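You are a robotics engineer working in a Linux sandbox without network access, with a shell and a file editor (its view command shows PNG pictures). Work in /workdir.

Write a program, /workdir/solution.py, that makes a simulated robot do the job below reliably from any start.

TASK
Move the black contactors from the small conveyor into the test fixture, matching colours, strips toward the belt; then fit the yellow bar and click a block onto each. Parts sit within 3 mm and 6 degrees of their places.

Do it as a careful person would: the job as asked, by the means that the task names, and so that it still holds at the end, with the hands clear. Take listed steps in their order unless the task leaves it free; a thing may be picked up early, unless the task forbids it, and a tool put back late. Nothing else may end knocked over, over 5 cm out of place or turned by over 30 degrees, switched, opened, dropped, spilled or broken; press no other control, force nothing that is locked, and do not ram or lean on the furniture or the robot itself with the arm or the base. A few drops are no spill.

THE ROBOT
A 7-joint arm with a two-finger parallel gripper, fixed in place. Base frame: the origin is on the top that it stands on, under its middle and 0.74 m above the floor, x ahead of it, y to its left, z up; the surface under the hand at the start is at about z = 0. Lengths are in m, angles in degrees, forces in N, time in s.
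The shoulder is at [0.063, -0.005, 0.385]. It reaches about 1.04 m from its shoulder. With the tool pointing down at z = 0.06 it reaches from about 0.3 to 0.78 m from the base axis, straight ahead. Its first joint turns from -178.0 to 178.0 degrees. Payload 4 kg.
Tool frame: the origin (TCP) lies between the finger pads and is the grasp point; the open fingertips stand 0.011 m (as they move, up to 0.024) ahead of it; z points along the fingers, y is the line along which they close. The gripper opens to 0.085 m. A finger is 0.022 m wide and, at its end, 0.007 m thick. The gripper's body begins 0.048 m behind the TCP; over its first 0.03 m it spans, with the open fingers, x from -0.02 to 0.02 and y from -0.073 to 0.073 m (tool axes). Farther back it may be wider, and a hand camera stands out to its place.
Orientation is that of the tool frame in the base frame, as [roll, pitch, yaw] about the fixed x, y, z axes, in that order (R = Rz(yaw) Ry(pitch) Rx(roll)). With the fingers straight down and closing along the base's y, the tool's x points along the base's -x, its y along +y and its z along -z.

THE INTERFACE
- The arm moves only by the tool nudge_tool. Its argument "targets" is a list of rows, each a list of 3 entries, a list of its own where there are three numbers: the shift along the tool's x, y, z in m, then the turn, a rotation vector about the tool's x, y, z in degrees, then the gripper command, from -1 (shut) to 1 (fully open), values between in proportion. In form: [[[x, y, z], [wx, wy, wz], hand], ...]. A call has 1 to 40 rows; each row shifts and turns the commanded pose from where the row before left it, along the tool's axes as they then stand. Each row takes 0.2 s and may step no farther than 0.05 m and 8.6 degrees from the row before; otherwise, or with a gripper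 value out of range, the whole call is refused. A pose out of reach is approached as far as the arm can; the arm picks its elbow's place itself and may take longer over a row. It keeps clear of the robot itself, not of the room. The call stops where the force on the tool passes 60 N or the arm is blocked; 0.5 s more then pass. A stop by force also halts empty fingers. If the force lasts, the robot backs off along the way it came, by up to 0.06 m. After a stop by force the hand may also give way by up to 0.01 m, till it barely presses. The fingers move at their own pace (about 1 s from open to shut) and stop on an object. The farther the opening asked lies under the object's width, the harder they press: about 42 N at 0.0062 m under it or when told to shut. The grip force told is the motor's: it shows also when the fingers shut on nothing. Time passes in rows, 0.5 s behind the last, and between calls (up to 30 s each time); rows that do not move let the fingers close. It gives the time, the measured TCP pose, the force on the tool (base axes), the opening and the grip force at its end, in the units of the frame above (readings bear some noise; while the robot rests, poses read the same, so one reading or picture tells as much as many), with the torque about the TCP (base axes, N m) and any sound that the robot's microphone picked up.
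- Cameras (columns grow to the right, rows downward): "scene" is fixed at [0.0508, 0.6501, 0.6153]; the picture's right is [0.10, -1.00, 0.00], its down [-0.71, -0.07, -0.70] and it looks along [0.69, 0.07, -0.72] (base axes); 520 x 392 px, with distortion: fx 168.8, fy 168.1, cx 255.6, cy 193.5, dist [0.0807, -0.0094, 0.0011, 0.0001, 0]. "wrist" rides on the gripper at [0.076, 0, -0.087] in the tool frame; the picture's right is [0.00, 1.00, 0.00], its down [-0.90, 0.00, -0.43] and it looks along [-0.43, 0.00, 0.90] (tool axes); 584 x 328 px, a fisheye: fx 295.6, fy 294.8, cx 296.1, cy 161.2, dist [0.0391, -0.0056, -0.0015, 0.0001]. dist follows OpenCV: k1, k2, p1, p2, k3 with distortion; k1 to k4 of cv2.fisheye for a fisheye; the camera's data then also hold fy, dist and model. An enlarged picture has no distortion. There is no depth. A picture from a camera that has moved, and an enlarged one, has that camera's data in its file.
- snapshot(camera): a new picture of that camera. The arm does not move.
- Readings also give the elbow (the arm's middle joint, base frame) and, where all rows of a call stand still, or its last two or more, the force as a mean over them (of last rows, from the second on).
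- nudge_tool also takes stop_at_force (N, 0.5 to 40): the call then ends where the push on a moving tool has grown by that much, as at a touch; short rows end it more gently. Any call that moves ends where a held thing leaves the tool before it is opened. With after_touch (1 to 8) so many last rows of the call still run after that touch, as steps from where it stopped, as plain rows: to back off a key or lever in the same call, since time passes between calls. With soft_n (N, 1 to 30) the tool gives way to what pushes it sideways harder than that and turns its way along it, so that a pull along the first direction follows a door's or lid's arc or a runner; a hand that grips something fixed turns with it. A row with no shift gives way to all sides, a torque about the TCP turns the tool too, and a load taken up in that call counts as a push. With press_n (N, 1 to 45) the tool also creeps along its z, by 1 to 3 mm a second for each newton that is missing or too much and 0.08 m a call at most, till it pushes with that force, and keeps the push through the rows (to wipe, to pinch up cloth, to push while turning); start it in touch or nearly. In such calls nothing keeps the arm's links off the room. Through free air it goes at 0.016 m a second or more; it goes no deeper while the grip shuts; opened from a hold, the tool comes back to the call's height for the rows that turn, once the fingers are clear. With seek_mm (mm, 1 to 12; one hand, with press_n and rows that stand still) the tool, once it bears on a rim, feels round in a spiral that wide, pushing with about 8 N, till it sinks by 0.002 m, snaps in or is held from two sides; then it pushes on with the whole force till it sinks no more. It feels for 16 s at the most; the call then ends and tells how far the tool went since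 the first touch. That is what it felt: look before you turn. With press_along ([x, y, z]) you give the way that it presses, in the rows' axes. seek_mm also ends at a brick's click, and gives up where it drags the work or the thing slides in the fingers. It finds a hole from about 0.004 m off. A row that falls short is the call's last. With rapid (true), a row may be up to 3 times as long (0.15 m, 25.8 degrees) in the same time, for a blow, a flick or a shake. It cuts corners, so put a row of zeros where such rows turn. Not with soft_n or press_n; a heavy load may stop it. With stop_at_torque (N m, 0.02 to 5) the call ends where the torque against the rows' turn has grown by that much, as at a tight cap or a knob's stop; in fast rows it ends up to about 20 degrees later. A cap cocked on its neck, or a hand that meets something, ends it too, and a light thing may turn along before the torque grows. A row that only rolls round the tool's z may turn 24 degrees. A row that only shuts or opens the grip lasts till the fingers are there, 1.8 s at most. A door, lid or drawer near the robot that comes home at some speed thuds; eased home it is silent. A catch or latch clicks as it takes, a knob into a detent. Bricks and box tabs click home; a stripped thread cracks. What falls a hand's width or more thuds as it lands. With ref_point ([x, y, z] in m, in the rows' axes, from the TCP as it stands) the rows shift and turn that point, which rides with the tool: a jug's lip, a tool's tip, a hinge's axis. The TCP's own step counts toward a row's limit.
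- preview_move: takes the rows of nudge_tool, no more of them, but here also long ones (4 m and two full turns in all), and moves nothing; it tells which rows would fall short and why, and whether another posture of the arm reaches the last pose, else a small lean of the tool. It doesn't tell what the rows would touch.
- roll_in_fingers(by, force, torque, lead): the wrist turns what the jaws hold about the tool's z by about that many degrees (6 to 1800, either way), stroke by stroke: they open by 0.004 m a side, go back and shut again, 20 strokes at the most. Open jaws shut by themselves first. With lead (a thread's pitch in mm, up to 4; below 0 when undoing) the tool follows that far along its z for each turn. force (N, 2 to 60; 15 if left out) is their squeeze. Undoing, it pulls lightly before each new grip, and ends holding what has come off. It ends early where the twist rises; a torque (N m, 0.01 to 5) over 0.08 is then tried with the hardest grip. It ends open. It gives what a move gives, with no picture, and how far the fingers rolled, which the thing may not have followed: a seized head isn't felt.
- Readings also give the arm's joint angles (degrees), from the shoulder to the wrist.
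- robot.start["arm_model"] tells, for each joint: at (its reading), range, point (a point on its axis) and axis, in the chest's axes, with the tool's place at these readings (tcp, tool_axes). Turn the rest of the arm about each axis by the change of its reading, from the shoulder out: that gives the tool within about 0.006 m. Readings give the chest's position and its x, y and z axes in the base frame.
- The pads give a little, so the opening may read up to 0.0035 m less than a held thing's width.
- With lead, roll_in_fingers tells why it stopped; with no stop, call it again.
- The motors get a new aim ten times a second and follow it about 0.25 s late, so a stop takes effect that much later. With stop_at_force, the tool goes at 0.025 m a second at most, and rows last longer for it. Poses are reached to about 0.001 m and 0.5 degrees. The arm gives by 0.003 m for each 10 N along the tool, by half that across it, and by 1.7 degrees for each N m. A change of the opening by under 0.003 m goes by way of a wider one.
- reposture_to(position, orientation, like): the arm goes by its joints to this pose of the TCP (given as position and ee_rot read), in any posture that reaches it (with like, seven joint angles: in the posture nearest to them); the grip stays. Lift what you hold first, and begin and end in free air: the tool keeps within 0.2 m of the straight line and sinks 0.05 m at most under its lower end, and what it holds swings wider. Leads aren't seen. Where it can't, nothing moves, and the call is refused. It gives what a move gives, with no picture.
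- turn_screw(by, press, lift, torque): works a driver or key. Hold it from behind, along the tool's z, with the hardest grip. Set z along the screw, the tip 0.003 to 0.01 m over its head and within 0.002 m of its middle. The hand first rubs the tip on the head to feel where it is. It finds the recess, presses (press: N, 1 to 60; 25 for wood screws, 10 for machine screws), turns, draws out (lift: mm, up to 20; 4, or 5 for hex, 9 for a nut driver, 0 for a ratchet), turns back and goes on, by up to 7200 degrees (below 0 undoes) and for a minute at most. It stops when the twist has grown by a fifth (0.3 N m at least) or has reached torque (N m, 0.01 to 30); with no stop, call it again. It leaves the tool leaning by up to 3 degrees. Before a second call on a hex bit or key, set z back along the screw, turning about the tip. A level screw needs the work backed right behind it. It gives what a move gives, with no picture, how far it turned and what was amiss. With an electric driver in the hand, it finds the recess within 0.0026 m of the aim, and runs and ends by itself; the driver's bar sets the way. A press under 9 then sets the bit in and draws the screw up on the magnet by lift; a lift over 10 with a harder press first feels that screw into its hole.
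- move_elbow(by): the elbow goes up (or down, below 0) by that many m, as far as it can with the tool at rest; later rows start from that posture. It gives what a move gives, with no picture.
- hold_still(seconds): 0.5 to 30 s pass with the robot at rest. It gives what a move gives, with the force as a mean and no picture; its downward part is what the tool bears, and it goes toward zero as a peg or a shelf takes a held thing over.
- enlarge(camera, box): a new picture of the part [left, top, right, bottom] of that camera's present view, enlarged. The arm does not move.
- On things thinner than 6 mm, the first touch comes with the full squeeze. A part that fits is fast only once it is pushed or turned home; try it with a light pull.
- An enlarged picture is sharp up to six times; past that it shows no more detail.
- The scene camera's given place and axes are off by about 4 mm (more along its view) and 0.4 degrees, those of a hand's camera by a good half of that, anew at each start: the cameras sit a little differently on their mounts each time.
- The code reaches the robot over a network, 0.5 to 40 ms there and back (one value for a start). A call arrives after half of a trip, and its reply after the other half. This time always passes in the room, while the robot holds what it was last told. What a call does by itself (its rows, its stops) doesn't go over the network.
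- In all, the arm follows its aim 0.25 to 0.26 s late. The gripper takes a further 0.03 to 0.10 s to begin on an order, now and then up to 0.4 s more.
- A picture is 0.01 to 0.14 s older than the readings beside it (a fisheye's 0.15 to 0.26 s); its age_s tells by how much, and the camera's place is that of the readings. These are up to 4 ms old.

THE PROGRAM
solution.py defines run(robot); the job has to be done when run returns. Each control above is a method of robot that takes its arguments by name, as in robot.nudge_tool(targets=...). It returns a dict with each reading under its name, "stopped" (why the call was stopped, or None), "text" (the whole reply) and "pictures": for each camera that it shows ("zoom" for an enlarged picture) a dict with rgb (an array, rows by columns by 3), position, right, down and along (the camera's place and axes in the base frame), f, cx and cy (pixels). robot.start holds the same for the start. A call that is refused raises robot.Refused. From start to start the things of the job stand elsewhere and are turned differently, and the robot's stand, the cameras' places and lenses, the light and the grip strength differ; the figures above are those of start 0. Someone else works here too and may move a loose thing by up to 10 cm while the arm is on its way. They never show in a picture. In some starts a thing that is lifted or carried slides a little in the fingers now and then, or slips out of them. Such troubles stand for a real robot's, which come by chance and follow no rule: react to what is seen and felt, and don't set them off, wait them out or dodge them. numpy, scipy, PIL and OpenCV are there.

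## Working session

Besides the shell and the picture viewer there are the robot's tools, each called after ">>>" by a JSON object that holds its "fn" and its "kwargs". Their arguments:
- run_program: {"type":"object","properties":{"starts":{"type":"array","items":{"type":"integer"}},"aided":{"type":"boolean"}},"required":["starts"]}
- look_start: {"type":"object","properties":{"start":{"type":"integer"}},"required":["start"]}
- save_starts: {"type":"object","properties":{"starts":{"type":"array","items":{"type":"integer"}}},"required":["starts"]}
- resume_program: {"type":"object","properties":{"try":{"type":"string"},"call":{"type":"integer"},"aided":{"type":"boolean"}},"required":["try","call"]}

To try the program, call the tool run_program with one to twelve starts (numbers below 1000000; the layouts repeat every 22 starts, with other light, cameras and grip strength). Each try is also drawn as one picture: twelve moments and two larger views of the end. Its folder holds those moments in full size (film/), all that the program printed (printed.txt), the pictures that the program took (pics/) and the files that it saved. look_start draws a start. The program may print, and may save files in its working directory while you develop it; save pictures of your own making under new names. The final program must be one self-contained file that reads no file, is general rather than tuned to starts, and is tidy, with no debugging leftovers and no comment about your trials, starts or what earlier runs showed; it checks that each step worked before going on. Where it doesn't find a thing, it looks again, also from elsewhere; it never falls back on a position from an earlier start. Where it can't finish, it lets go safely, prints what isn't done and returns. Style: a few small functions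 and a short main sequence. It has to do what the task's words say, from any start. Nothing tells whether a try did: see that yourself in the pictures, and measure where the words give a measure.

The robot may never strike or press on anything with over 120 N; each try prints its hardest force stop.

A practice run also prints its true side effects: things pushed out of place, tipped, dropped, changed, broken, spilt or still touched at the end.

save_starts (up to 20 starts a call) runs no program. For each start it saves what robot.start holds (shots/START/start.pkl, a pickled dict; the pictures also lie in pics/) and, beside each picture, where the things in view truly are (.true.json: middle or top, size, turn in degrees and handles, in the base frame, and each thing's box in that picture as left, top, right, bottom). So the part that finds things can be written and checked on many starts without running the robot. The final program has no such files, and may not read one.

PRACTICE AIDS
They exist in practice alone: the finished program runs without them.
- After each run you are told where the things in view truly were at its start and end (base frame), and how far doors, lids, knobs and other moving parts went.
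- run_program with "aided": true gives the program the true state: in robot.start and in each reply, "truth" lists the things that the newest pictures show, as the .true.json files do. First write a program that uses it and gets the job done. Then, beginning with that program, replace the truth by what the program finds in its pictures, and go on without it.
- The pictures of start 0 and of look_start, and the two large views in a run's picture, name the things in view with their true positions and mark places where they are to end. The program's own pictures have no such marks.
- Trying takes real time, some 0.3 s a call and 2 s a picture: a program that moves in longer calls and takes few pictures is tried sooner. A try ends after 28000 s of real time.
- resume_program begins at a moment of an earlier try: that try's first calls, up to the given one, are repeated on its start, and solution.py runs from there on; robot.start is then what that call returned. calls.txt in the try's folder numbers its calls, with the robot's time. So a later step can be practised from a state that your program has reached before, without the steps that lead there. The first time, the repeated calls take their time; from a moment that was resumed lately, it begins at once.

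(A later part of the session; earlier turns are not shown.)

```bash
cd /workdir; cat dev/src/c_vision.py dev/src/d_arm.py dev/src/e_cell.py
```

```text
# ---------------------------------------------------------------- vision

CONTRAST = np.array([0.25, 0.35, 0.25, 0.3])  # a step that counts as a full edge, for each channel
SECTORS = 16  # how many directions of edges are told apart
# How freely a fit may shift and turn a part: one that stands on something, one between the fingers, any other.
RESTING, GRIPPED, FREE = (30, 30, 0.02, 0.02, 0.02, 20), (10, 1, 10, 0.3, 10, 0.5), (10,) * 6


class View:
    """A picture of the hand camera, split into the channels of COLOURS."""

    def __init__(self, picture, pose, hand):
        self.lens, self.pose, self.hand = picture, pose, hand
        rgb = picture["rgb"].astype(np.float32)
        bright = rgb[rgb.sum(2) >= np.median(rgb.sum(2))] + 1
        rgb = cv2.GaussianBlur(rgb / np.median(bright / bright.mean(1, keepdims=True), axis=0), (0, 0), 0.7)
        level = rgb.mean(2) + 0.25 * np.percentile(rgb, 90)
        redness = (rgb[..., 0] - rgb[..., 1:].mean(2)) / level
        blueness = (rgb[..., 2] - rgb[..., :2].mean(2)) / level
        self.channels = (np.dstack([np.log(level), redness, blueness, np.maximum(redness, blueness)]) / CONTRAST).astype(np.float32)

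    def project(self, points):
        return project(self.lens, apply(inv(self.pose), points))

    def contains(self, points):
        pixels = self.project(points)
        return np.all((pixels > 2) & (pixels < np.array(self.channels.shape[1::-1]) - 3), axis=-1)

    def outline(self, thing, others):
        """The part of a thing's outline that is in the picture."""
        edges = outline(thing, self.pose[:3, 3], [self.hand, *others])
        return [column[self.contains(edges[0])] for column in edges]

    def sample(self, points):
        """The channels where a grid of points appears."""
        if not len(points):
            return np.zeros((*points.shape[:2], 4))
        return cv2.remap(self.channels, self.project(points).astype(np.float32), None, cv2.INTER_LINEAR,
                         borderMode=cv2.BORDER_REPLICATE)

    def edge_maps(self, points, spread):
        """Gives a function that maps, over a grid of points, how clearly an edge of some channel and direction
        shows within a spread of each."""
        pixels = self.project(points).astype(np.float32)
        size = (2 * int(spread * self.lens["f"] / norm(points.mean((0, 1)) - self.pose[:3, 3])) + 1,) * 2
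        disc = cv2.getStructuringElement(cv2.MORPH_ELLIPSE, size)
        down, right = np.gradient(cv2.GaussianBlur(self.channels, (0, 0), 0.8), axis=(0, 1))
        strength, angle = np.clip((np.hypot(right, down) - 0.04) / 0.12, 0, 1), np.arctan2(down, right)
        layers = [strength * np.clip((np.cos(angle - 2 * np.pi * sector / SECTORS) - 0.88) / 0.08, 0, 1)
                  for sector in range(SECTORS)]
        layers = np.array([cv2.blur(cv2.dilate(cv2.blur(layer, (2, 2)), disc), size) for layer in layers])

        @functools.lru_cache(None)
        def edge_map(channel, sector, signed):
            edges = layers[..., channel]
            rising, falling = edges[sector], edges[sector - SECTORS // 2]
            shown = np.maximum(rising, 0.5 * falling * (channel == 0)) if signed else 0.7 * np.maximum(rising, falling)
            return cv2.remap((50 * (shown - edges.mean(0))).astype(np.int16), pixels, None, cv2.INTER_NEAREST)
        return edge_map


def project(lens, points):
    """The pixels of points that are given in the camera's frame."""
    across = norm(points[..., :2], axis=-1, keepdims=True) + 1e-9
    angle = np.minimum(np.arctan2(across, points[..., 2:]), 1.5)
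    if lens.get("model") == "fisheye":
        radius = angle * np.polyval([*lens["dist"][::-1], 1], angle ** 2)
    else:
        radius = np.tan(angle)
    return points[..., :2] / across * radius * [lens["f"], lens.get("fy", lens["f"])] + [lens["cx"], lens["cy"]]


def cast(eye, points, things):
    """Where the rays from the eye to the points first meet a thing (1 at the point), and its colour there."""
    depth, colour = np.full(len(points), np.inf), np.tile(COLOURS["bench"], (len(points), 1))
    rays = (points - eye) / norm(points - eye, axis=1, keepdims=True)
    for thing in things:
        near = np.flatnonzero(norm(np.cross(thing.middle - eye, rays), axis=1) < thing.shape.radius)
        if len(near):
            local = inv(thing.pose)
            hit, shade = thing.shape.cast(apply(local, eye), apply(local, points[near]))
            first = hit < depth[near]
            depth[near[first]], colour[near[first]] = hit[first], shade[first]
    return depth, colour


def outline(thing, eye, others):
    """The edge points of a thing that the eye sees: each with the way across the edge, the channel that
    shows it and the sign of the step in that channel (0 between faces of one colour)."""
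    points, directions = thing.shape.edges
    points = apply(thing.pose, points)
    shown = (1 - cast(eye, points, [thing, *others])[0]) * norm(points - eye, axis=1) < 1
    points, across = points[shown], np.cross(directions[shown] @ thing.pose[:3, :3].T, points[shown] - eye)
    across /= norm(across, axis=1, keepdims=True) + 1e-9
    ahead, behind = (cast(eye, points + side * across, [thing, *others])[1] for side in (0.7, -0.7))
    channel = np.abs(ahead - behind).argmax(1)
    return points, across, channel, np.sign(ahead - behind)[np.arange(len(points)), channel]


def search(shape, view, centre, radius, attitudes, cell, count=1, seen_with=(), clear_of=()):
    """Slides a shape, in each attitude, over the bench round a centre. Gives the poses that match best.

    Some things may be named that are in the picture with it at the centre, and some that leave it no room."""
    half, border = int(radius / cell), int(shape.radius / cell) + 8
    steps = cell * np.arange(-half - border, half + border + 1)
    eye = view.pose[:3, 3]

    @functools.lru_cache(None)
    def plane(z):
        points = grid(centre[0] + steps, centre[1] + steps, [z]).reshape(len(steps), -1, 3)
        return cv2.split(cv2.GaussianBlur(view.sample(points), (0, 0), 0.6))

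    def window(point, z, channel):
        i, j = np.clip(np.round((point[:2] - centre[:2]) / cell).astype(int) + border, 0, 2 * border)
        return plane(z)[channel][i:i + 2 * half + 1, j:j + 2 * half + 1]

    best, choice = np.zeros((2 * half + 1,) * 2), np.zeros((2 * half + 1,) * 2, int)
    for index, attitude in enumerate(attitudes):
        points, across, channels, signs = outline(Thing(shape, shift(*centre[:2]) @ attitude), eye, seen_with)
        chosen = np.flatnonzero(signs)
        chosen = chosen[::1 + len(chosen) // 160]
        score = np.zeros(best.shape, np.float32)
        for i in chosen:
            z = 5 * round(points[i, 2] / 5)
            point = points[i] + (eye - points[i]) * (z - points[i, 2]) / (eye[2] - points[i, 2])
            side = 1.5 * cell * signs[i] * across[i] / (norm(across[i, :2]) + 1e-9)
            score += np.clip(window(point + side, z, channels[i]) - window(point - side, z, channels[i]), -1, 1)
        score /= len(chosen) + 20
        choice[score > best], best = index, np.maximum(score, best)
    offsets = cell * (np.indices(best.shape).reshape(2, -1).T - half)
    middles = np.c_[centre[:2] + offsets, np.full(best.size, apply(attitudes[0], shape.middle)[2])]
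    best[clearance(middles, clear_of).reshape(best.shape) < 4] = 0
    matches = []
    for _ in range(count):
        i, j = np.unravel_index(best.argmax(), best.shape)
        place = shift(centre[0] + cell * (i - half), centre[1] + cell * (j - half))
        matches.append(place @ attitudes[choice[i, j]])
        cv2.circle(best, (int(j), int(i)), int(min(22, radius / 3) / cell), -1, -1)
    return matches


def search_space(shape, views, centre, reach, attitudes, clear_of):
    """Slides a shape, in each attitude, through the space within a reach (x, y, z) of a centre, as several views
    show it. Gives each attitude's best pose, the best of them first."""
    cell = min(3, shape.radius / 13) * np.array([1, 1, 2])
    half, border = (reach / cell).astype(int), (shape.radius / cell).astype(int) + [5, 5, 1]
    space = centre + cell * grid(*(range(-count, count + 1) for count in half + border))
    size, inner = 2 * (half + border) + 1, 2 * half + 1
    layers = space.reshape(*size, 3).transpose(2, 0, 1, 3)
    maps = [view.edge_maps(layers.reshape(-1, size[1], 3), cell[0]) for view in views]

    def window(volume, start):
        (x, y, z), (far_x, far_y, far_z) = start, start + inner
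        return volume.reshape(*layers.shape[:3], -1)[z:far_z, x:far_x, y:far_y]

    places, matches = window(layers, border).reshape(-1, 3), []
    free = clearance(places, clear_of) > 0.3 * np.ptp(shape.corners, axis=0).min()
    for attitude in attitudes:
        centred, score, weight = attitude @ shift(*-shape.middle), np.zeros((*inner[[2, 0, 1]], 1), np.int16), 0
        for view, edge_map in zip(views, maps):
            eye = view.pose[:3, 3]
            points, across, channels, signs = outline(Thing(shape, shift(*centre) @ centred), eye, [])
            level = centre[2] + cell[2] * np.round((points[:, 2:] - centre[2]) / cell[2])
            levelled = points + (eye - points) * (level - points[:, 2:]) / (eye[2] - points[:, 2:])
            starts = np.clip(np.round((levelled - centre) / cell).astype(int) + border, 0, 2 * border)
            rise = view.project(points + np.where(signs, signs, 1)[:, None] * across) - view.project(points)
            sectors = np.round(np.arctan2(rise[:, 1], rise[:, 0]) / (2 * np.pi) * SECTORS).astype(int) % SECTORS
            for start, *edge in zip(starts, channels, sectors, signs != 0):
                score += window(edge_map(*edge), start)
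            weight += 20 + np.where(signs, 1, 0.7).sum()
        score = score.ravel() * free
        matches.append((score.max() / weight, shift(*places[score.argmax()]) @ centred))
    return [pose for _, pose in sorted(matches, key=lambda match: -match[0])]


def search_near(thing, views, others, pivot, turns, slides, width):
    """Tries a thing in some turns about a pivot and some slides along its axes, looking that far to both sides
    of the edges. Gives each turn's best pose, the best of them first."""
    slides, matches = apply(pivot, slides) - pivot[:3, 3], []
    for rotation in turns:
        turned, evidence = Thing(thing.shape, pivot @ rotation @ inv(pivot) @ thing.pose), []
        for view in views:
            points, across, channels, signs = view.outline(turned, others)
            ahead, behind = (view.sample((points + side * across)[:, None] + slides)[np.arange(len(points)), :, channels]
                             for side in (width, -width))
            change = np.clip(ahead - behind, -1, 1)
            evidence += list(np.where(signs[:, None], signs[:, None] * change, 0.4 * np.abs(change)))
        score = sum(evidence, np.zeros(len(slides))) / (len(evidence) + 60 * len(views))
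        matches.append((score.max(), shift(*slides[score.argmax()]) @ turned.pose))
    return [pose for _, pose in sorted(matches, key=lambda match: -match[0])]


def measure(thing, view, others, reach):
    """Looks across each visible edge point for the real edge. Gives the points, the ways across,
    how far off the edge lies, how clear it is, and how much it tells: most where a colour ends, least within one."""
    points, across, channels, signs = view.outline(thing, others)
    pixel = norm(points - view.pose[:3, 3], axis=1, keepdims=True) / view.lens["f"]
    offsets = np.maximum(reach, 2 * pixel) * np.linspace(-1, 1, 41)
    rows = np.arange(len(points))
    ahead, behind = (view.sample(points[:, None] + (offsets + side * np.maximum(0.4, 1.2 * pixel))[..., None] * across[:, None])
                     [rows, :, channels] for side in (1, -1))
    steps = np.where(signs[:, None], signs[:, None] * (ahead - behind), np.abs(ahead - behind))
    peak = (steps * (1 - 0.3 * np.linspace(-1, 1, 41) ** 2)).argmax(1)
    strength = np.clip(1.5 * steps[rows, peak] - 0.15, 0, 1) * (peak % 40 > 0)
    return points, across, offsets[rows, peak], strength, np.select([signs == 0, channels == 0], [0.5, 1], 2.5)


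def leverage(points, across, frame):
    """How a shift and a turn in the axes of a frame carry the points across their edges."""
    across = across @ frame[:3, :3]
    return np.c_[across, np.radians(np.cross(apply(inv(frame), points), across))]


def solve(levers, offsets, weights, slack, moved):
    """The step that best explains the offsets, heedless of stray ones, when the whole move keeps within its slack."""
    stiffness = np.diag(1 / np.square(slack))
    step = np.zeros(len(slack))
    for scale in (4, 2, 1, 0.5, 0.3):
        weighted = levers.T * weights / (1 + ((offsets - levers @ step) / scale) ** 2)
        step = np.linalg.solve(weighted @ levers + stiffness, weighted @ offsets - stiffness @ moved)
    return step


def fit(thing, views, others, slack=RESTING, frame=None):
    """Moves a thing onto its edges in the views. Gives the share of its edges that then match."""
    frame = shift(*thing.middle) if frame is None else frame
    carried, moved = inv(frame) @ thing.pose, np.zeros(6)
    for reach in (3.5, 2.5, 1.5, 1, 1):
        readings = [measure(thing, view, others, reach) for view in views]
        points, across, offsets, strength, weights = (np.concatenate(column) for column in zip(*readings))
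        step = solve(leverage(points, across, frame), offsets, strength * np.minimum(weights, 1) ** 2, slack, moved)
        frame, moved = nudged(frame, step), moved + step
        thing.pose = frame @ carried
    tolerance = max(0.8, 1.2 * norm(thing.middle - views[0].pose[:3, 3]) / views[0].lens["f"])
    return np.sum(weights * strength * (np.abs(offsets) < tolerance)) / (weights.sum() + 30 * len(views))


def climb(thing, views, others):
    """Fits a thing whose pose is only roughly known, after steps toward an ever better match. Gives what fit gives."""
    sketch = Thing(thing.shape.sketch, thing.pose)
    for angle, step in ((10, 2.5), (5, 1.2)):
        turns = [turn(*axis) for axis in angle * np.r_[np.zeros((1, 3)), np.eye(3), -np.eye(3)]]
        for _ in range(5):
            before, slides = sketch.pose, grid(*[(0, -step, step)] * 3)
            sketch.pose = search_near(sketch, views, others, shift(*sketch.middle), turns, slides, 0.8 * step)[0]
            if np.allclose(before, sketch.pose):
                break
    thing.pose = sketch.pose
    return fit(thing, views, others, FREE)


def best_fit(shape, poses, views, others, *options):
    """Fits a shape from each of the poses. Gives the best match and its pose."""
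    things = [Thing(shape, pose) for pose in poses]
    qualities = [fit(thing, views, others, *options) for thing in things]
    return max(qualities), things[np.argmax(qualities)].pose


def calibrate(fixture, views):
    """Refines the fixture's pose together with how the camera sits on the hand. Gives both: that as a correction."""
    slack, moved, mount = (*RESTING, 3, 3, 3, 0.4, 0.4, 0.4), np.zeros(12), np.eye(4)
    for reach in (5, 4, 2.5, 1.5, 1, 0.7, 0.7):
        readings = []
        for view in views:
            points, across, offsets, strength, weights = measure(
                Thing(MARKINGS, fixture), view, [Thing(FIXTURE, fixture)], reach)
            levers = np.c_[leverage(points, across, fixture), -leverage(points, across, view.pose)]
            readings.append((levers, offsets, 10 * strength * (weights >= 1)))
        step = solve(*(np.concatenate(column) for column in zip(*readings)), slack, moved)
        fixture, mount, moved = nudged(fixture, step[:6]), nudged(mount, step[6:]), moved + step
        for view in views:
            view.pose = nudged(view.pose, step[6:])
    return fixture, mount


def headings(step, span=360, around=0):
    return [turn(z=around + angle) for angle in np.arange(-span / 2, span / 2, step)]


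# ---------------------------------------------------------------- arm

SHOULDER, WRIST = np.array([60, 0, 385]), 309.5
DOWN = turn(x=180)
OPEN = 85


def posture(pose):
    """A tool pose in the arm's terms: the wrist's bearing and radius, the TCP's height, two leans and the twist."""
    wrist = apply(pose, [0, 0, -WRIST]) - SHOULDER
    local = turn(z=-bearing(wrist)) @ pose
    lean = np.array([local[1, 2], -local[0, 2]])
    lean *= tilt(local @ DOWN) / (norm(lean) + 1e-9)
    return np.array([bearing(wrist), norm(wrist[:2]), pose[2, 3], *lean, bearing((turn(*-lean) @ local)[:, 0])])


def tool_pose(azimuth, radius, height, lean_x, lean_y, twist):
    attitude = turn(z=azimuth) @ turn(lean_x, lean_y) @ turn(z=twist) @ DOWN
    wrist = apply(shift(*SHOULDER) @ turn(z=azimuth), [radius, 0, 0])
    return shift(*(wrist + WRIST * attitude[:3, 2])[:2], height) @ attitude


def sweep(start, end):
    """The tool poses on the way from one posture to another, a row apart."""
    first, last = tool_pose(*start), tool_pose(*end)
    arc = np.radians(abs(end[0] - start[0])) * max(start[1], end[1])
    count = int(max(norm(last[:3, 3] - first[:3, 3]) / 30, arc / 30, np.abs(end - start)[[0, 3, 4, 5]].sum() / 8)) + 1
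    return [tool_pose(*step) for step in np.linspace(start, end, count + 1)[1:]]


def strain(pose):
    """How near a tool pose takes the arm to its limits; infinite beyond them."""
    stretch, twist = norm(apply(pose, [0, 0, -WRIST]) - SHOULDER), abs(posture(pose)[5])
    if not 255 < stretch < 720 or twist > 170:
        return np.inf
    return max(0, stretch - 690, 285 - stretch) + max(0, twist - 120) / 3


class Arm:
    """Moves the tool, works the fingers and takes pictures."""

    def __init__(self, robot):
        self.robot, self.opening = robot, OPEN
        self.holds = None  # the gap between the fingers while they hold a part
        self.earlier = None  # where the tool was shortly before a part was missed from the fingers
        self.heard = ""
        self.read(robot.start)
        self.lens = robot.start["pictures"]["wrist"]
        camera = shift(*1000 * np.asarray(self.lens["position"]))
        camera[:3, :3] = Rotation.from_matrix(np.c_[self.lens["right"], self.lens["down"], self.lens["along"]]).as_matrix()
        self.camera = inv(self.pose) @ camera

    def read(self, reply):
        self.reading, self.gap, self.pose = reply, 1000 * reply["finger_gap"], shift(*1000 * np.asarray(reply["position"]))
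        self.pose[:3, :3] = Rotation.from_euler("xyz", reply["ee_rot"], degrees=True).as_matrix()
        self.heard += str(reply.get("heard") or "")

    def follow(self, path, rest=4, **options):
        """Runs through the poses and comes to rest. Tells whether that went through without a stop."""
        path = [self.pose, *path]
        steps = [inv(a) @ b for a, b in zip(path, path[1:])] + [np.eye(4)] * rest
        rows = [[(step[:3, 3] / 1000).tolist(), rotvec(step).tolist(), 2 * self.opening / OPEN - 1] for step in steps]
        for first in range(0, len(rows), 40):
            self.read(self.robot.nudge_tool(targets=rows[first:first + 40], **options))
            if self.holds and abs(self.gap - self.holds) > 4:
                reached = np.argmin([norm((pose - self.pose)[:3, 3]) for pose in path])
                self.holds, self.earlier = None, path[max(0, reached - 5)]
                raise Trouble("a part slipped out of the fingers")
            if self.reading["stopped"]:
                return False
        return True

    def move(self, goal, pace=20, **options):
        """Goes straight to a pose, by rows of at most that many mm."""
        start = self.pose
        step = np.r_[(inv(start) @ goal)[:3, 3], rotvec(inv(start) @ goal)]
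        count = int(max(norm(step[:3]) / pace, norm(step[3:]) / 5)) + 1
        return self.follow([nudged(start, step * (row + 1) / count) for row in range(count)], **options)

    def slide(self, way, pace=20, **options):
        """Shifts the tool by a vector in the base frame, which leaves its attitude exactly as it is."""
        return self.move(shift(*way) @ self.pose, pace, **options)

    def align(self, goal, radius):
        """Moves to a pose, and again while the tool is so turned that it matters at that distance from it."""
        for _ in range(5):
            if not self.move(goal) or radius * np.radians(norm(rotvec(inv(goal) @ self.pose))) < 0.9:
                return

    def grip(self, opening):
        self.opening = min(opening, OPEN)
        self.follow([], rest=2)

    def look(self, points=None):
        """Takes a picture with the hand camera, enlarged round the points if there are any."""
        if points is None:
            picture = self.robot.snapshot(camera="wrist")["pictures"]["wrist"]
        else:
            pixels = project(self.lens, apply(inv(self.pose @ self.camera), points))
            size = np.array(self.lens["rgb"].shape[1::-1])
            half = np.clip(np.ptp(pixels, axis=0) / 2 + 15, 50, size / 2)
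            middle = np.clip((pixels.min(0) + pixels.max(0)) / 2, half, size - half)
            frame = [int(edge) for edge in (*middle - half, *middle + half)]
            picture = self.robot.enlarge(camera="wrist", box=frame)["pictures"]["zoom"]
        return View(picture, self.pose @ self.camera, Thing(hand(round(self.gap)), self.pose))

# ---------------------------------------------------------------- workplace

MARGIN = 14  # the clearance kept on the way between places
BACK = 60  # how far back from a grasp the hand looks at the part


class Cell:
    """The arm and what is known of the things round it."""

    def __init__(self, robot):
        self.arm = Arm(robot)
        self.fixture = None
        self.fixed = [Thing(STAND, np.eye(4))]  # the furniture, and the parts that are fitted for good
        self.parts = []  # the other parts
        self.lost = []  # parts to search for, each where it was last
        self.held, self.in_hand = None, None  # the part that was taken up, and its pose in the tool's frame

    def set_fixture(self, pose):
        self.fixture = pose
        self.fixed[1:] = Thing(FIXTURE, pose), Thing(CONVEYOR, pose), Thing(LEAFLET, pose @ LEAFLET_POSE)

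    def others(self, part=None):
        return self.fixed + [other for other in self.parts if other is not part]

    def settle(self, part):
        """Notes that a part is fitted for good."""
        self.parts.remove(part)
        self.fixed.append(part)

    def room(self, body, poses, part=None):
        """The least clearance of the points of a body in any of the poses, from everything but one part."""
        return min(clearance(apply(pose, body), self.others(part)).min() for pose in poses)

    def travel(self, goal):
        """Rises as far as needed, swings over to the goal and comes down to it."""
        arm = self.arm
        body = hand(round(arm.gap)).skin
        if self.held:
            body = np.vstack([body, apply(self.in_hand, self.held.shape.skin)])
        start, end = posture(arm.pose), posture(goal)
        roll = arm.reading["joint angles"][6]
        start[5] = roll + wrap(start[5] - roll)
        routes = []
        for height in max(start[2], end[2]) + np.arange(0, 200, 15):
            up, over = (np.r_[corner[:2], height, corner[3:]] for corner in (start, end))
            room = self.room(body, [tool_pose(*up), *sweep(up, over)], self.held)
            routes.append((room, up, over))
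            if room >= MARGIN:
                break
        room, up, over = max(routes, key=lambda route: route[0])
        if room < 3:
            raise Trouble("there is no free way for the hand")
        legs = sweep(start, up), sweep(up, over), sweep(over, end)
        if not arm.follow([pose for leg in legs for pose in (*leg, leg[-1])]):
            raise Trouble(f"the arm was stopped: {arm.reading['stopped']}")

    def view(self, target, distance, facing, points=None):
        """Looks down on a point from a distance, with the camera facing about the given bearing."""
        radial = turn(z=bearing(target - SHOULDER))
        options = []
        for lean, swing in itertools.product(range(-40, 41, 10), range(-60, 61, 15)):
            pose = (shift(*target) @ radial @ turn(y=lean) @ inv(radial) @ turn(z=facing + swing + 180)
                    @ DOWN @ shift(z=-distance))
            options.append((strain(pose) + abs(lean) + abs(swing), pose))
        for cost, pose in sorted(options, key=lambda option: option[0]):
            if cost < np.inf and self.room(hand(OPEN).skin, [pose]) > MARGIN:
                self.travel(pose)
                return self.arm.look(points)
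        raise Trouble("there is no place to look from")

    def view_station(self, x, y, z, distance, facing, points=None):
        """The same, for a point and a bearing in the fixture's frame."""
        return self.view(apply(self.fixture, [x, y, z]), distance, bearing(self.fixture[:, 0]) + facing, points)
```

```bash
cd /workdir; cat dev/src/f_survey.py dev/src/h_main.py dev/src/z_dev.py
```

```text
# ---------------------------------------------------------------- survey

WORK_AREA = (-230, -420, 0), (160, 220, 0)  # the corners, in the fixture's frame, of where parts are looked for


def scan(cell):
    """Pictures of the bench: first from where the arm stands, then from round its base."""
    yield cell.arm.look()
    here = posture(cell.arm.pose)[0]
    for azimuth in sorted(range(-80, 81, 32), key=lambda azimuth: abs(azimuth - here)):
        cell.travel(tool_pose(azimuth, 440, 340, 0, 0, 100 * np.sign(posture(cell.arm.pose)[5])))
        yield cell.arm.look()


def find_fixture(cell):
    """Finds the row of pockets, makes sure of it from above and measures it."""
    for view in scan(cell):
        below = view.pose[:3, 3] - 1.2 * view.pose[:3, 2] * view.pose[2, 3] / view.pose[2, 2]
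        row = Thing(ROW, search(ROW, view, below, 340, headings(3, 180), 3)[0])
        log('  row', fit(copy.copy(row), [view], []), row.pose)
        if fit(row, [view], []) < 0.25 or not 350 < norm(row.middle[:2]) < 800:
            continue
        across = bearing(row.pose[:, 0] * np.sign(row.pose[:3, 0] @ row.middle))
        view = cell.view(row.middle, 280, across)
        guesses = [search(ROW, view, row.middle, 220, headings(1, 8, across + side), 2)[0] for side in (0, 180)]
        quality, pose = max((best_fit(MARKINGS, [guess], [view], [Thing(FIXTURE, guess)]) for guess in guesses),
                            key=lambda match: match[0])
        log('  fixture', quality, pose)
        if quality > 0.4:
            cell.set_fixture(pose)
            return
    raise Trouble("the fixture was not found")


def calibrate_on_fixture(cell):
    """Measures the fixture and the camera's mount from several sides. Gives each pocket's kind of contactor."""
    views = []
    for y, half, distance, facing in ((0, 170, 230, 0), (105, 70, 120, -30), (70, 90, 70, -180), (-70, 90, 70, -250),
                                      (-105, 70, 140, -110)):
        corners = apply(cell.fixture, grid((-55, 25), (y - half, y + half), [FLOOR]))
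        views.append(cell.view_station(-25, y, FLOOR, distance, facing, corners))
    fixture, correction = calibrate(cell.fixture, views)
    cell.arm.camera = cell.arm.camera @ correction
    cell.set_fixture(fixture)
    kinds = []
    for y in POCKETS:
        ends = apply(fixture, [[(x, y + side, FLOOR) for x in (-49, -46, -43) for side in (-19, -16, 16, 19)]])
        _, redness, blueness, _ = views[0].sample(ends).mean((0, 1))
        kinds.append(RED if redness > blueness else BLUE)
    return kinds


def look_closely(cell, part):
    """An enlarged picture of a part, or of the middle of a long one."""
    return cell.arm.look(apply(part.pose, part.shape.corners.clip(-90, 90)))


def refine(cell, part, span=12):
    """Measures a part that is about where it was thought, turned within the span. Tells whether it is there."""
    view, others, place = look_closely(cell, part), cell.others(part), part.pose[:3, 3]
    attitudes = [heading @ shift(*-place[:2]) @ part.pose for heading in headings(max(2, span / 36), span)]
    poses = search(part.shape, view, place, 12, attitudes, 0.8, 2, seen_with=[view.hand, *others])
    poses += [part.pose, *(pose @ turn(z=part.kind.lookalike) for pose in poses)]
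    quality, pose = best_fit(part.shape, poses, [view], others)
    log('   refine', part.kind.name, quality, pose, view=view, thing=Thing(part.shape, pose), others=others)
    if quality > part.kind.good:
        part.pose = pose
    return quality > part.kind.good


def detect(cell, kinds, view, centre, radius, attitudes):
    """Yields the unknown parts of those kinds that the picture shows round a centre, the best match first."""
    matches = [Part(kind, pose) for kind in kinds
               for pose in search(kind.shape, view, centre, radius, attitudes, 1.2, 4, clear_of=cell.others())]
    qualities = {match: fit(match, [view], cell.others()) for match in matches}
    log('   window', sorted(np.round(list(qualities.values()), 2).tolist())[::-1])
    for match in sorted(matches, key=qualities.get, reverse=True):
        whole = view.contains(apply(match.pose, match.shape.corners.clip(-30, 30))).all()
        if qualities[match] > 0.27 and whole and gap(match, cell.others()) > -8:
            if refine(cell, match, 180 if match.kind is BLOCK else 12) and gap(match, cell.others()) > -4:
                yield match


def find_parts(cell, kinds, count, places, radius, attitudes):
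    """Looks at one place after the other, and then from other sides, until that many parts of those kinds are known."""
    for facing, place in itertools.product((-90, -200, 0), places):
        if sum(isinstance(thing, Part) and thing.kind in kinds for thing in cell.others()) >= count:
            return
        centre, reach = apply(cell.fixture, place), (-radius - 30, radius + 30)
        view = cell.view_station(*place, 2.2 * radius, facing, centre + grid(reach, reach, [0]))
        for part in detect(cell, kinds, view, centre, radius, attitudes):
            cell.parts.append(part)


def survey(cell):
    """Finds the contactors on the belt, and the bar and the blocks on the bench, as far as they are not known."""
    yaw = bearing(cell.fixture[:, 0])
    on_belt = [shift(z=BELT) @ heading for side in (0, 180) for heading in headings(6, 36, yaw + side)]
    find_parts(cell, (RED, BLUE), len(POCKETS), grid([130], (-150, 0, 150), [BELT]), 80, on_belt)
    find_parts(cell, (BAR,), 1, [(-140, 0, 0)], 120, headings(1.5, 180))
    find_parts(cell, (BLOCK,), len(POCKETS), grid((-150, -10, 130), (-220, -340), [0]), 85, headings(10, 180))


# ---------------------------------------------------------------- strays

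def look_round(cell, centre, distance):
    """Enlarged pictures of a place from three sides, as far as the hand gets there."""
    views, reach = [], (-0.6 * distance, 0.6 * distance)
    for facing in (-90, -210, 30):
        try:
            views.append(cell.view(centre, distance, bearing(cell.fixture[:, 0]) + facing, centre + grid(reach, reach, [0])))
        except Trouble:
            continue
    return views


def sightings(cell, kind, centre, reach, distance):
    """Looks for a part of that kind, lying in any way within a reach of a centre. Gives the likeliest ones,
    each with how well it matches, the best first."""
    views, others, sketch = look_round(cell, centre, distance), cell.others(), kind.shape.sketch
    tips = [turn(*tip) for tip in 22 * np.r_[np.zeros((1, 2)), np.eye(2), -np.eye(2)]]
    attitudes = [heading @ tip @ face for face in (turn(), *kind.faces) for tip in tips for heading in headings(20)]
    parts, points = [], sketch.edges[0]
    for pose in search_space(sketch, views, centre, np.array(reach), attitudes, others) if views else []:
        novel = all(apart(pose, part.pose @ turn(z=spin), points) > 0.45 * sketch.radius for part in parts for spin in kind.turns)
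        if len(parts) < 6 and novel and clearance(apply(pose, points), others).min() > -10:
            parts.append(Part(kind, pose))
    matches = sorted(((climb(part, views, others), part) for part in parts), key=lambda match: -match[0])
    for quality, part in matches[:2]:
        log('   sighting', distance, kind.name, quality, part.pose, gap(part, others), view=views[0], thing=part, others=others)
    return [(quality, part) for quality, part in matches if gap(part, others) > -5]


def find_stray(cell, lost):
    """Looks for a part round the place where it was lost, and then farther off. Gives it, or None."""
    start = apply(inv(cell.fixture), lost.middle)
    places = np.clip(start + sorted(grid(*[(0, -150, 150)] * 2, [0]), key=norm), *WORK_AREA)
    best, found, tried = lost.kind.good, None, []
    for place in apply(cell.fixture, places):
        for likeness, guess in sightings(cell, lost.kind, place + [0, 0, 58], (90, 90, 52), 230)[:3]:
            if likeness > lost.kind.good / 2 and all(norm(guess.middle - middle) > 12 for middle in tried):
                tried.append(guess.middle)
                for quality, part in sightings(cell, lost.kind, guess.middle, (20, 20, 20), 90)[:1]:
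                    if quality > best:
                        best, found = quality, part
            if best > lost.kind.good + 0.05:
                return found
    return found


def take_stock(cell):
    """Looks at each part whose place is in doubt, and searches for those that are no longer there."""
    lost = []
    for part in [part for part in cell.parts if part.in_doubt]:
        cell.view(part.middle, 120, bearing(cell.fixture[:, 0]) - 180)
        part.in_doubt = False
        if not refine(cell, part):
            lost.append(part)
    cell.parts = [part for part in cell.parts if part not in lost]
    cell.lost += lost
    while cell.lost:
        part = find_stray(cell, cell.lost.pop(0))
        cell.parts[:0] = [part] if part else []
# ---------------------------------------------------------------- the job

def vacant(cell, seats):
    """The seats that no part is known to sit in."""
    return [seat for seat in seats if not any(isinstance(thing, Part) and thing.sits_in(seat) for thing in cell.others())]


def advance(cell, seats):
    """Takes the next part that can be gripped to a vacant seat, or first to the bench for a better grip.
    Tells whether there was one."""
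    for part in cell.parts:
        goals = [seat.pose for seat in vacant(cell, seats) if seat.kind is part.kind]
        if not goals or any(part.sits_in(seat) for seat in seats):
            continue
        finish, way = insert, plan(cell, part, goals if tilt(part.pose) < 50 else [])
        if way.cost == np.inf:
            finish, way = set_down, plan(cell, part, parking(cell, part))
        if way.cost < np.inf:
            pick(cell, part, way)
            finish(cell, way.goal)
            return True
    return False


def recover(cell):
    """After trouble: frees the hand, and doubts the places of the parts round it."""
    arm, part = cell.arm, cell.held
    for other in cell.parts:
        other.in_doubt |= norm((other.middle - arm.pose[:3, 3])[:2]) < 120
    if part and arm.holds:
        set_down(cell, part.pose)
    elif part:
        cell.held, part.pose = None, arm.earlier @ cell.in_hand
        cell.parts.remove(part)
        cell.lost.append(part)


def fill(cell, seats):
    """Brings a part into each of the seats, whatever slips or is moved on the way."""
    troubled, surveys = False, 0
    for _ in range(8 + 3 * len(seats)):
        try:
            if troubled:
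                recover(cell)
            troubled = False
            take_stock(cell)
            if not vacant(cell, seats):
                return
            if not advance(cell, seats):
                if surveys == 2:
                    break
                surveys += 1
                survey(cell)
                for part in cell.parts:
                    part.in_doubt = True
        except Trouble as trouble:
            print(f"Trying again: {trouble}.")
            log('TROUBLE', trouble, cell.arm.pose)
            troubled = True
    raise Trouble("not every place could be filled")


def complete(cell, seats):
    """Fills the seats, and looks once more at all that sits in them."""
    fill(cell, seats)
    seated = [part for part in cell.parts if any(part.sits_in(seat) for seat in seats)]
    for part in seated:
        part.in_doubt = True
    fill(cell, seats)
    for part in [part for part in cell.parts if any(part.sits_in(seat) for seat in seats)]:
        cell.settle(part)


def withdraw(cell):
    """Puts back what the hand still holds, and lifts the hand clear."""
    if cell.arm.holds:
        set_down(cell, cell.held.pose)
    cell.arm.opening = OPEN
    cell.arm.slide((0, 0, max(0, 220 - cell.arm.pose[2, 3])))


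def run(robot):
    cell, steps = Cell(robot), ["loading the contactors", "fitting the bar", "clicking on the blocks"]
    try:
        find_fixture(cell)
        kinds = calibrate_on_fixture(cell)
        log('fixture', cell.fixture, cell.arm.camera, [kind.name for kind in kinds])
        survey(cell)
        cell.parts.sort(key=lambda part: norm(part.middle))
        pockets = [Part(kind, cell.fixture @ shift(0, y, FLOOR)) for y, kind in zip(POCKETS, kinds)][::-1]
        for seats in pockets, [Part(BAR, cell.fixture @ BAR_SEAT)], [Part(BLOCK, pocket.pose @ BLOCK_SEAT) for pocket in pockets]:
            complete(cell, seats)
            print(f"Done: {steps.pop(0)}.")
    except (Trouble, robot.Refused) as trouble:
        print(f"Not done: {', '.join(steps)} ({trouble}).")
    withdraw(cell)

# ---------------------------------------------------------------- development harness
import pickle as _pk, time as _tm, traceback as _tb
_TRUTH = []
_LOG = open('log.txt', 'w'); _N = [0]; _T0 = _tm.time(); _CALLS = [0]


def _fmt(v):
    if isinstance(v, np.ndarray) and v.shape == (4, 4):
        return '<%.1f %.1f %.1f | %.1f %.1f %.1f>' % (*v[:3, 3], *rotvec(v))
    return '%.2f' % v if isinstance(v, (float, np.floating)) else str(v)


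def log(*values, view=None, thing=None, others=()):
    tag = ''
    if view is not None and thing is not None:
        im = (255 * (view.lens['rgb'] / 255) ** 0.65).astype(np.uint8)
        P, A, O, S, E = measure(thing, view, others, 1)
        for uv, o, s, e in zip(view.project(P), O, S, E):
            col = ((0, 255, 0) if s > 0.3 and abs(o) < 0.8 else (255, 0, 0)) if e >= 1 else (0, 200, 255)
            cv2.circle(im, tuple(np.round(uv * 16).astype(int)), 20, col, -1, cv2.LINE_AA, 4)
        _N[0] += 1; tag = ' [o%03d]' % _N[0]
        if _TRUTH:
            x = min(_TRUTH, key=lambda x: norm(np.array(x['centre']) * 1000 - thing.middle))
            tag += ' TRUE-EST %s dyaw %.1f tilt %s/%.1f' % ((np.array(x['centre']) * 1000 - thing.middle).round(1), (x['yaw'] + 90 - bearing(thing.pose[:, 0]) + 90) % 180 - 90, x['tilt'], tilt(thing.pose))
        cv2.imwrite('o%03d.jpg' % _N[0], im[..., ::-1])
    print('c%d t%d' % (_CALLS[0], _tm.time() - _T0), *map(_fmt, values), tag, file=_LOG, flush=True)


class _Spy:
    def __init__(self, robot):
        self._r, self.start, self.Refused = robot, robot.start, robot.Refused

    def __getattr__(self, name):
        def call(**kw):
            if name == 'nudge_tool':
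                kw = _inject(kw)
            r = getattr(self._r, name)(**kw); _CALLS[0] += 1
            if r.get('stopped') or r.get('heard'):
                log('    !', name, str(r.get('stopped'))[:70], r.get('heard'), r.get('position'), r.get('finger_gap'), r.get('wrist_force'))
            if name in ('snapshot', 'enlarge'):
                _TRUTH[:] = r.get('truth') or []
                _pk.dump({k: v for k, v in r.items() if k != 'text'}, open('v%03d.pkl' % _CALLS[0], 'wb'))
            j = r.get('joint angles')
            if j is not None:
                print(_CALLS[0], name, r.get('time'), r.get('position'), r.get('ee_rot'), j, r.get('finger_gap'), r.get('wrist_force'), file=_JOINTS, flush=True)
            return r
        return call


_P_DROP = {'red contactor': 0.12, 'blue contactor': 0.12, 'bar': 0.7, 'block': 0.4}
_RNG = np.random.default_rng()
_STATE = {'cell': None, 'plan': None, 'count': 0}
_pick, _space, _init = pick, search_space, Cell.__init__


def _new_init(self, robot):
    _init(self, robot); _STATE['cell'] = self


Cell.__init__ = _new_init


def pick(cell, part, way):
    _STATE['plan'] = None
    if not _STATE.get('just') and _RNG.random() < _P_DROP[part.kind.name] and _STATE['count'] < 4:
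        _STATE['plan'] = _RNG.uniform(0.0, 1.0)
    if tilt(part.pose) < 50:
        _STATE['just'] = False
    _pick(cell, part, way)


def _inject(kw):
    cell = _STATE['cell']
    if cell is None or not cell.arm.holds or _STATE['plan'] is None or len(kw) > 1:
        return kw
    rows = kw['targets']
    if abs(rows[0][0][2] + 0.01) < 0.0025 and len(rows) <= 10 and abs(rows[0][0][0]) < 1e-4 and _STATE['plan'] > 0.12:
        return kw
    k = int(_STATE['plan'] * (len(rows) - 3)) if _STATE['plan'] > 0.12 else 3
    _STATE['plan'], _STATE['just'] = None, True
    _STATE['count'] += 1
    log('INJECT', cell.held.kind.name, k, len(rows))
    wide = min(1, rows[0][2] + 2 * 14 / OPEN)
    return {'targets': (rows[:k] + [[a, b, wide] for a, b, _ in rows[k:k + 4]])[-37:] + [[[0, 0, 0], [0, 0, 0], rows[0][2]]] * 3}


def _name(thing):
    return thing.kind.name if isinstance(thing, Part) else [k for k, v in globals().items() if v is thing.shape][0]


def search_space(shape, views, centre, reach, attitudes, clear_of):
    kind = [k.name for k in (RED, BLUE, BLOCK, BAR) if k.shape.sketch is shape][0]
    truth = {tuple(x['centre']): x for v in views for x in v.truth}
    _pk.dump(dict(kind=kind, views=[(v.lens, v.pose, v.hand.pose) for v in views], centre=centre, reach=reach, truth=list(truth.values()),
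                  others=[(_name(t), t.pose) for t in clear_of], fixture=_STATE['cell'].fixture), open('s%03d.pkl' % _CALLS[0], 'wb'))
    known = [t for t in clear_of if isinstance(t, Part)]
    log('   UNKNOWN', [(x['name'][:4], apply(inv(_STATE['cell'].fixture), np.array(x['centre']) * 1000).round().tolist(), x['tilt']) for x in truth.values()
                       if x['name'][:3] in ('min', 'low', 'cla', 'aux') and 'housing' not in x['name'] and all(norm(np.array(x['centre']) * 1000 - t.middle) > 6 for t in known)],
        'window', apply(inv(_STATE['cell'].fixture), centre).round().tolist(), len(views))
    return _space(shape, views, centre, reach, attitudes, clear_of)


_look = Arm.look


def _new_look(self, points=None):
    view = _look(self, points); view.truth = list(_TRUTH); return view


Arm.look = _new_look
_JOINTS = open('joints.txt', 'w')
_run = run


def run(robot):
    try:
        _run(_Spy(robot))
    except Exception:
        log(_tb.format_exc()); print(_tb.format_exc()[-500:])
    log('end')
```

```bash
cd /workdir; cat dev/src/g_skills.py; cat dev/ed.py dev/S.py dev/rec.py dev/brief.sh
```

```text
# ---------------------------------------------------------------- handling

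SQUEEZE = 9  # how much narrower than a part the fingers are told to close
RELEASE = 6  # how much wider than a part the fingers open to let it go
# Ways to fit the hand into a tight spot: their cost, the fingers' play round the part, a sideways and an upward shift.
SQUEEZES = ((0, 12, 0, 0), (15, 6, 0, 0), (25, 6, 0, 3), (30, 6, 6, 0), (30, 6, -6, 0), (50, 6, 11, 2), (50, 6, -11, 2))


# Places on the bench, in the fixture's frame, where a part may be stood for a better grip.
PARKING = np.r_[grid((-170, -120), (-100, 0, 100), [0]), grid((-120, -40, 40), (-290, -350), [0])]


@dataclass
class Plan:
    cost: float
    width: float = 0
    opening: float = 0
    grasp: np.ndarray = None  # the tool's pose in the part's frame
    goal: np.ndarray = None  # the pose that the part is taken to


def grasps(kind):
    """The ways to grip a part, each with the tool's pose in its frame."""
    for grip, side, lean in itertools.product(kind.grips, (0, 180), range(-180, 180, 5)):
        yield grip, (shift(z=grip.pivot) @ turn(z=grip.closing + side) @ turn(y=lean) @ DOWN
                     @ shift(z=grip.depth - fingertip(grip.width)))


def effort(pose, near):
    """How awkward it is for the arm to work at a pose and to get there from one near it."""
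    lean = tilt(pose @ DOWN)
    return lean + strain(pose) + strain(near) if lean < 51 else np.inf


def crowding(room):
    return 8 * max(0, 7 - room) if room > 0.5 else np.inf


def plan(cell, part, goals):
    """The easiest way to take a part to one of the poses, of which the earlier ones are preferred."""
    options = []
    for index, (grip, grasp) in enumerate(grasps(part.kind)):
        cost = grip.cost + effort(part.pose @ grasp, part.pose @ grasp @ shift(z=-BACK))
        for (rank, goal), spin in itertools.product(enumerate(goals), part.kind.turns if cost < np.inf else ()):
            goal = goal @ turn(z=spin)
            total = cost + 30 * rank / len(goals) + effort(goal @ grasp, shift(z=BACK) @ goal @ grasp)
            options.append((total, index, grip.width, grasp, goal))
    best, at_part = Plan(np.inf), {}
    for cost, index, width, plain, goal in sorted(options, key=lambda option: option[0]):
        for extra, play, aside, up in SQUEEZES:
            if cost + extra >= best.cost:
                break
            grasp = plain @ shift(aside, 0, -up)
            if (index, extra, aside) not in at_part:
                at_part[index, extra, aside] = crowding(room_to_pick(cell, part, grasp, width, width + play))
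            total = cost + extra + at_part[index, extra, aside]
            if total < best.cost:
                total += crowding(cell.room(hand(width + RELEASE).skin, [goal @ grasp], part))
            if total < best.cost:
                best = Plan(total, width, width + play, grasp, goal)
    return best


def room_to_pick(cell, part, grasp, width, opening):
    """The clearance that the hand has while it takes a part out along its fingers."""
    pose = part.pose @ grasp
    room = cell.room(hand(opening).skin, [pose @ shift(z=fingertip(width) - fingertip(opening))], part)
    if room > 0:
        way_out = [pose @ shift(z=-back) for back in (15, 35, BACK)]
        room = min(room, cell.room(hand(opening).skin, way_out, part),
                   cell.room(apply(inv(grasp), part.shape.skin), way_out, part) + 7)
    return room


def parking(cell, part):
    """Free poses on the bench that bring a part upright, or onto a side if it is upside down; the nearest first."""
    faces = [turn()] if tilt(part.pose) < 135 else SIDES[::2]
    attitudes = [heading @ shift(z=-apply(face, part.shape.corners)[:, 2].min()) @ face for face in faces for heading in headings(90)]
    things = [Thing(part.shape, cell.fixture @ shift(*place) @ attitude) for place in PARKING for attitude in attitudes]
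    free = [thing for thing in things if gap(thing, cell.others(part)) > 25]
    return [thing.pose for thing in sorted(free, key=lambda thing: norm(thing.middle - part.middle))]


def pick(cell, part, way):
    """Makes sure that a part is where it was thought, grips it and takes it up."""
    arm, before = cell.arm, part.pose
    log('  plan', part.kind.name, way.cost, way.width, way.opening, tilt(part.pose @ way.grasp @ DOWN), posture(part.pose @ way.grasp)[5], tilt(way.goal @ way.grasp @ DOWN), posture(way.goal @ way.grasp)[5], inv(cell.fixture) @ way.goal)
    arm.opening = way.opening
    cell.travel(part.pose @ way.grasp @ shift(z=-BACK))
    if not refine(cell, part) or apart(before, part.pose, part.shape.corners.clip(-30, 30)) > 5:
        raise Trouble(f"a {part.kind.name} is not where it was")
    goal = part.pose @ way.grasp
    arm.move(goal @ shift(z=-40), rest=2)
    free = arm.slide((goal - arm.pose)[:3, 3], pace=5, rest=2, stop_at_force=8)
    if free:
        arm.grip(way.width - SQUEEZE)
    log('  gripped', arm.gap, inv(goal) @ arm.pose)
    if abs(arm.gap - way.width) > 4 or not free:
        arm.grip(way.opening)
        arm.move(goal @ shift(z=-BACK))
        raise Trouble(f"the fingers did not get hold of a {part.kind.name}")
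    miss = (inv(arm.pose) @ goal)[:3, 3]
    cell.held, cell.in_hand, arm.holds, arm.heard = part, shift(miss[0], 0, miss[2]) @ inv(way.grasp), arm.gap, ""
    arm.move(arm.pose @ shift(z=-BACK), pace=12)


def measure_in_hand(cell):
    """Measures how the held part sits between the fingers."""
    arm = cell.arm
    part, pivot = Part(cell.held.kind, arm.pose @ cell.in_hand), arm.pose @ shift(z=12)
    view, others = look_closely(cell, part), cell.others(cell.held)
    for reach, swing in ((8, 10), (20, 40)):
        steps, pitches = range(-reach, reach + 1), [turn(y=pitch) for pitch in range(-swing, swing + 1, 2)]
        poses = search_near(part, [view], others, pivot, pitches, grid(steps, [0], steps), 0.7)
        quality, pose = best_fit(part.shape, [part.pose, *poses[:5]], [view], others, GRIPPED, pivot)
        log('  in hand', part.kind.name, quality, inv(pivot) @ pose @ inv(part.pose) @ pivot, view=view, thing=Thing(part.shape, pose), others=others)
        if quality > part.kind.good:
            cell.in_hand = inv(arm.pose) @ pose
            return
    raise Trouble(f"the {part.kind.name} is not seen between the fingers")


def press_in(cell, seat):
    """Lowers the held part until it bears, and feels for the way in if it stops short. Tells whether it is home."""
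    arm = cell.arm

    def height():
        return (arm.pose @ cell.in_hand - seat)[2, 3]

    def home():
        log('  down', inv(seat) @ arm.pose @ cell.in_hand, arm.reading['wrist_force'], arm.heard, arm.gap, str(arm.reading['stopped'])[:50])
        return "snap" in arm.heard if cell.held.kind is BLOCK else height() < 1.5

    arm.slide((0, 0, -height() - 14), pace=2.5, rest=0, stop_at_force=14)
    if home():
        return True
    arm.follow([], rest=3, press_n=15, seek_mm=4, press_along=(-arm.pose[2, :3]).tolist())
    return home()


def let_go(cell):
    """Opens the fingers and lifts the hand off the part."""
    arm = cell.arm
    cell.held.pose = arm.pose @ cell.in_hand
    cell.held = arm.holds = None
    arm.grip(arm.gap + RELEASE + 0.5)
    arm.move(shift(z=BACK) @ arm.pose, pace=15)


def set_down(cell, pose):
    """Stands the held part at a pose that needs no care, by lowering it until it bears."""
    part = cell.held
    cell.travel(shift(z=25) @ pose @ inv(cell.in_hand))
    cell.arm.slide((0, 0, -45), pace=2.5, rest=0, stop_at_force=6)
    log('  set down', inv(pose) @ cell.arm.pose @ cell.in_hand)
    let_go(cell)
    part.pose, part.in_doubt = pose, True


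def insert(cell, seat):
    """Fits the held part into a seat and lets it go."""
    arm, part = cell.arm, cell.held
    cell.travel(shift(z=part.kind.hover + 10) @ seat @ inv(cell.in_hand))
    for _ in range(3):
        measure_in_hand(cell)
        arm.align(shift(z=part.kind.hover) @ seat @ inv(cell.in_hand), part.shape.radius)
        log('  hover', inv(seat) @ arm.pose @ cell.in_hand)
        arm.slide((*(seat - arm.pose @ cell.in_hand)[:2, 3], 0), rest=0)
        if press_in(cell, seat):
            break
        arm.move(shift(z=part.kind.hover + 5) @ seat @ inv(cell.in_hand), pace=8)
    else:
        raise Trouble(f"a {part.kind.name} does not go into its place")
    let_go(cell)
    part.pose = seat
    if part.kind is BLOCK:
        cell.settle(part)
    else:
        part.in_doubt = not refine(cell, part)
        log('  placed', inv(seat) @ part.pose)
def sub(f,old,new):
    s=open(f).read(); assert old in s,(f,old); open(f,'w').write(s.replace(old,new))
def between(f,a,b,new):
    s=open(f).read(); i=s.index(a); j=s.index(b,i) if b else len(s); open(f,'w').write(s[:i]+new+s[j:])
A,B,C,D,E,F,G,Z=[f'/workdir/dev/src/{n}.py' for n in 'a_geometry b_shapes c_vision d_arm e_cell f_survey g_skills z_dev'.split()]
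from D import *
KN={k.name:k for k in (RED,BLUE,BLOCK,BAR)}
def load(f):
    d=L(f); kind=KN[d['kind']]
    views=[View(l,p,Thing(hand(85),h)) for l,p,h in d['views']]
    others=[Part(KN[n],p) if n in KN else Thing(globals()[n],p) for n,p in d['others']]
    known=[t for t in others if isinstance(t,Part)]
    cands=[x for x in d['truth'] if KINDS.get(x['name']) is kind and all(norm(np.array(x['centre'])*1000-t.middle)>6 for t in known)]
    inside=[x for x in cands if (np.abs(np.array(x['centre'])*1000-d['centre'])<d['reach']+3).all()]
    return dict(f=f,kind=kind,views=views,others=others,centre=d['centre'],reach=d['reach'],true=inside[0] if inside else None,fx=d['fixture'],cands=cands)
if __name__=='__main__':
    for run in sys.argv[1:]:
        pos=[];neg=[]
        for f in sorted(glob.glob(f'/workdir/runs/{run}/s[0-9]*.pkl')):
            d=L(f); s=load(f); tag=f[-7:-4]+('F' if s['reach'][0]>50 else 'N')+s['kind'].name[:3]
            (pos if s['true'] else neg).append(tag)
        print(run,'POS',' '.join(pos),'NEG',len(neg))
import sys,re
for run in sys.argv[1:]:
    print('==',run); on=False; out=[]; last=None; unk=None; skipped=0
    for l in open(f'/workdir/runs/{run}/log.txt'):
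        l=re.sub(r'\s+',' ',l).replace(' contactor','').strip(); c=l.split(' ')[0]; b=' '.join(l.split(' ')[2:])
        if 'INJECT' in l: out.append(f'{c} {b}'); continue
        if 'TROUBLE' in l: on=True; out.append(f"{c} !! {re.sub('<.*','',b[8:])}"); unk=None; continue
        if 'Traceback' in l or 'Error' in l or 'File' in l: out.append(l[:160]); continue
        if not on: continue
        if 'UNKNOWN' in l:
            u=b.split(' window')[0][8:].replace('.0','').replace("'",'').replace(', ',' '); w=b.split('window ')[1].replace('.0','').replace(', ',' ')
            if u!=unk and u!='[]': out.append(f'   true {u}'); unk=u
            out.append(f'   {c} {w}')
        elif 'sighting' in l and c!=last:
            last=c; m=re.search(r'sighting (\d+) \S+ (\S+) <.*> (\S+) \[o\d+\](?: TRUE-EST \[(.*?)\].*tilt (\S+))?',l)
            d=sum(float(v)**2 for v in (m[4] or '999').split())**.5; out[-1]+=f' {"F" if int(m[1])>150 else "N"} q{m[2]} g{float(m[3]):.0f} d{d:.0f} t{m[5]}'
        elif 'refine' in l:
            m=re.search(r'refine (\S+) (\S+) ',l)
            if float(m[2])<(0.5 if m[1]=='block' else 0.65): out.append(f'   {c} refine {m[1]} {m[2]} '+l.split('TRUE-EST')[-1][:40])
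        elif ' plan ' in l:
            v=b.split(); out.append(f'   {c} plan {v[1]} cost {float(v[2]):.0f} w{v[3]}/{v[4]} lean {float(v[5]):.0f}>{float(v[7]):.0f} to {" ".join(v[9:12])}')
        elif 'set down' in l: out.append(f'   {c} {b}')
        elif 'gripped' in l: out[-1]+=f' gap {b.split()[1]}'
        elif 'hover' in l: on=False
    k=0; res=[]
    for o in out:
        if re.match(r'   c\d+ \[',o):
            k+=1
            if k>int(__import__('os').environ.get('K',4)): skipped+=1; lastline=o; continue
        elif not o.startswith('   true'):
            if skipped: res.append(f'   (+{skipped}) {lastline.strip()}')
            k=skipped=0
        elif skipped: continue
        res.append(o)
    if skipped: res.append(f'   (+{skipped}) {lastline.strip()}')
    print('\n'.join(res))
#!/bin/bash
# condensed log of a run
cut -c1-${W:-190} /workdir/runs/$1/log.txt | grep -v " part \|force on the tool changed" | sed 's/contactor//g;s/TRUE-EST/d/;s/  */ /g'
```

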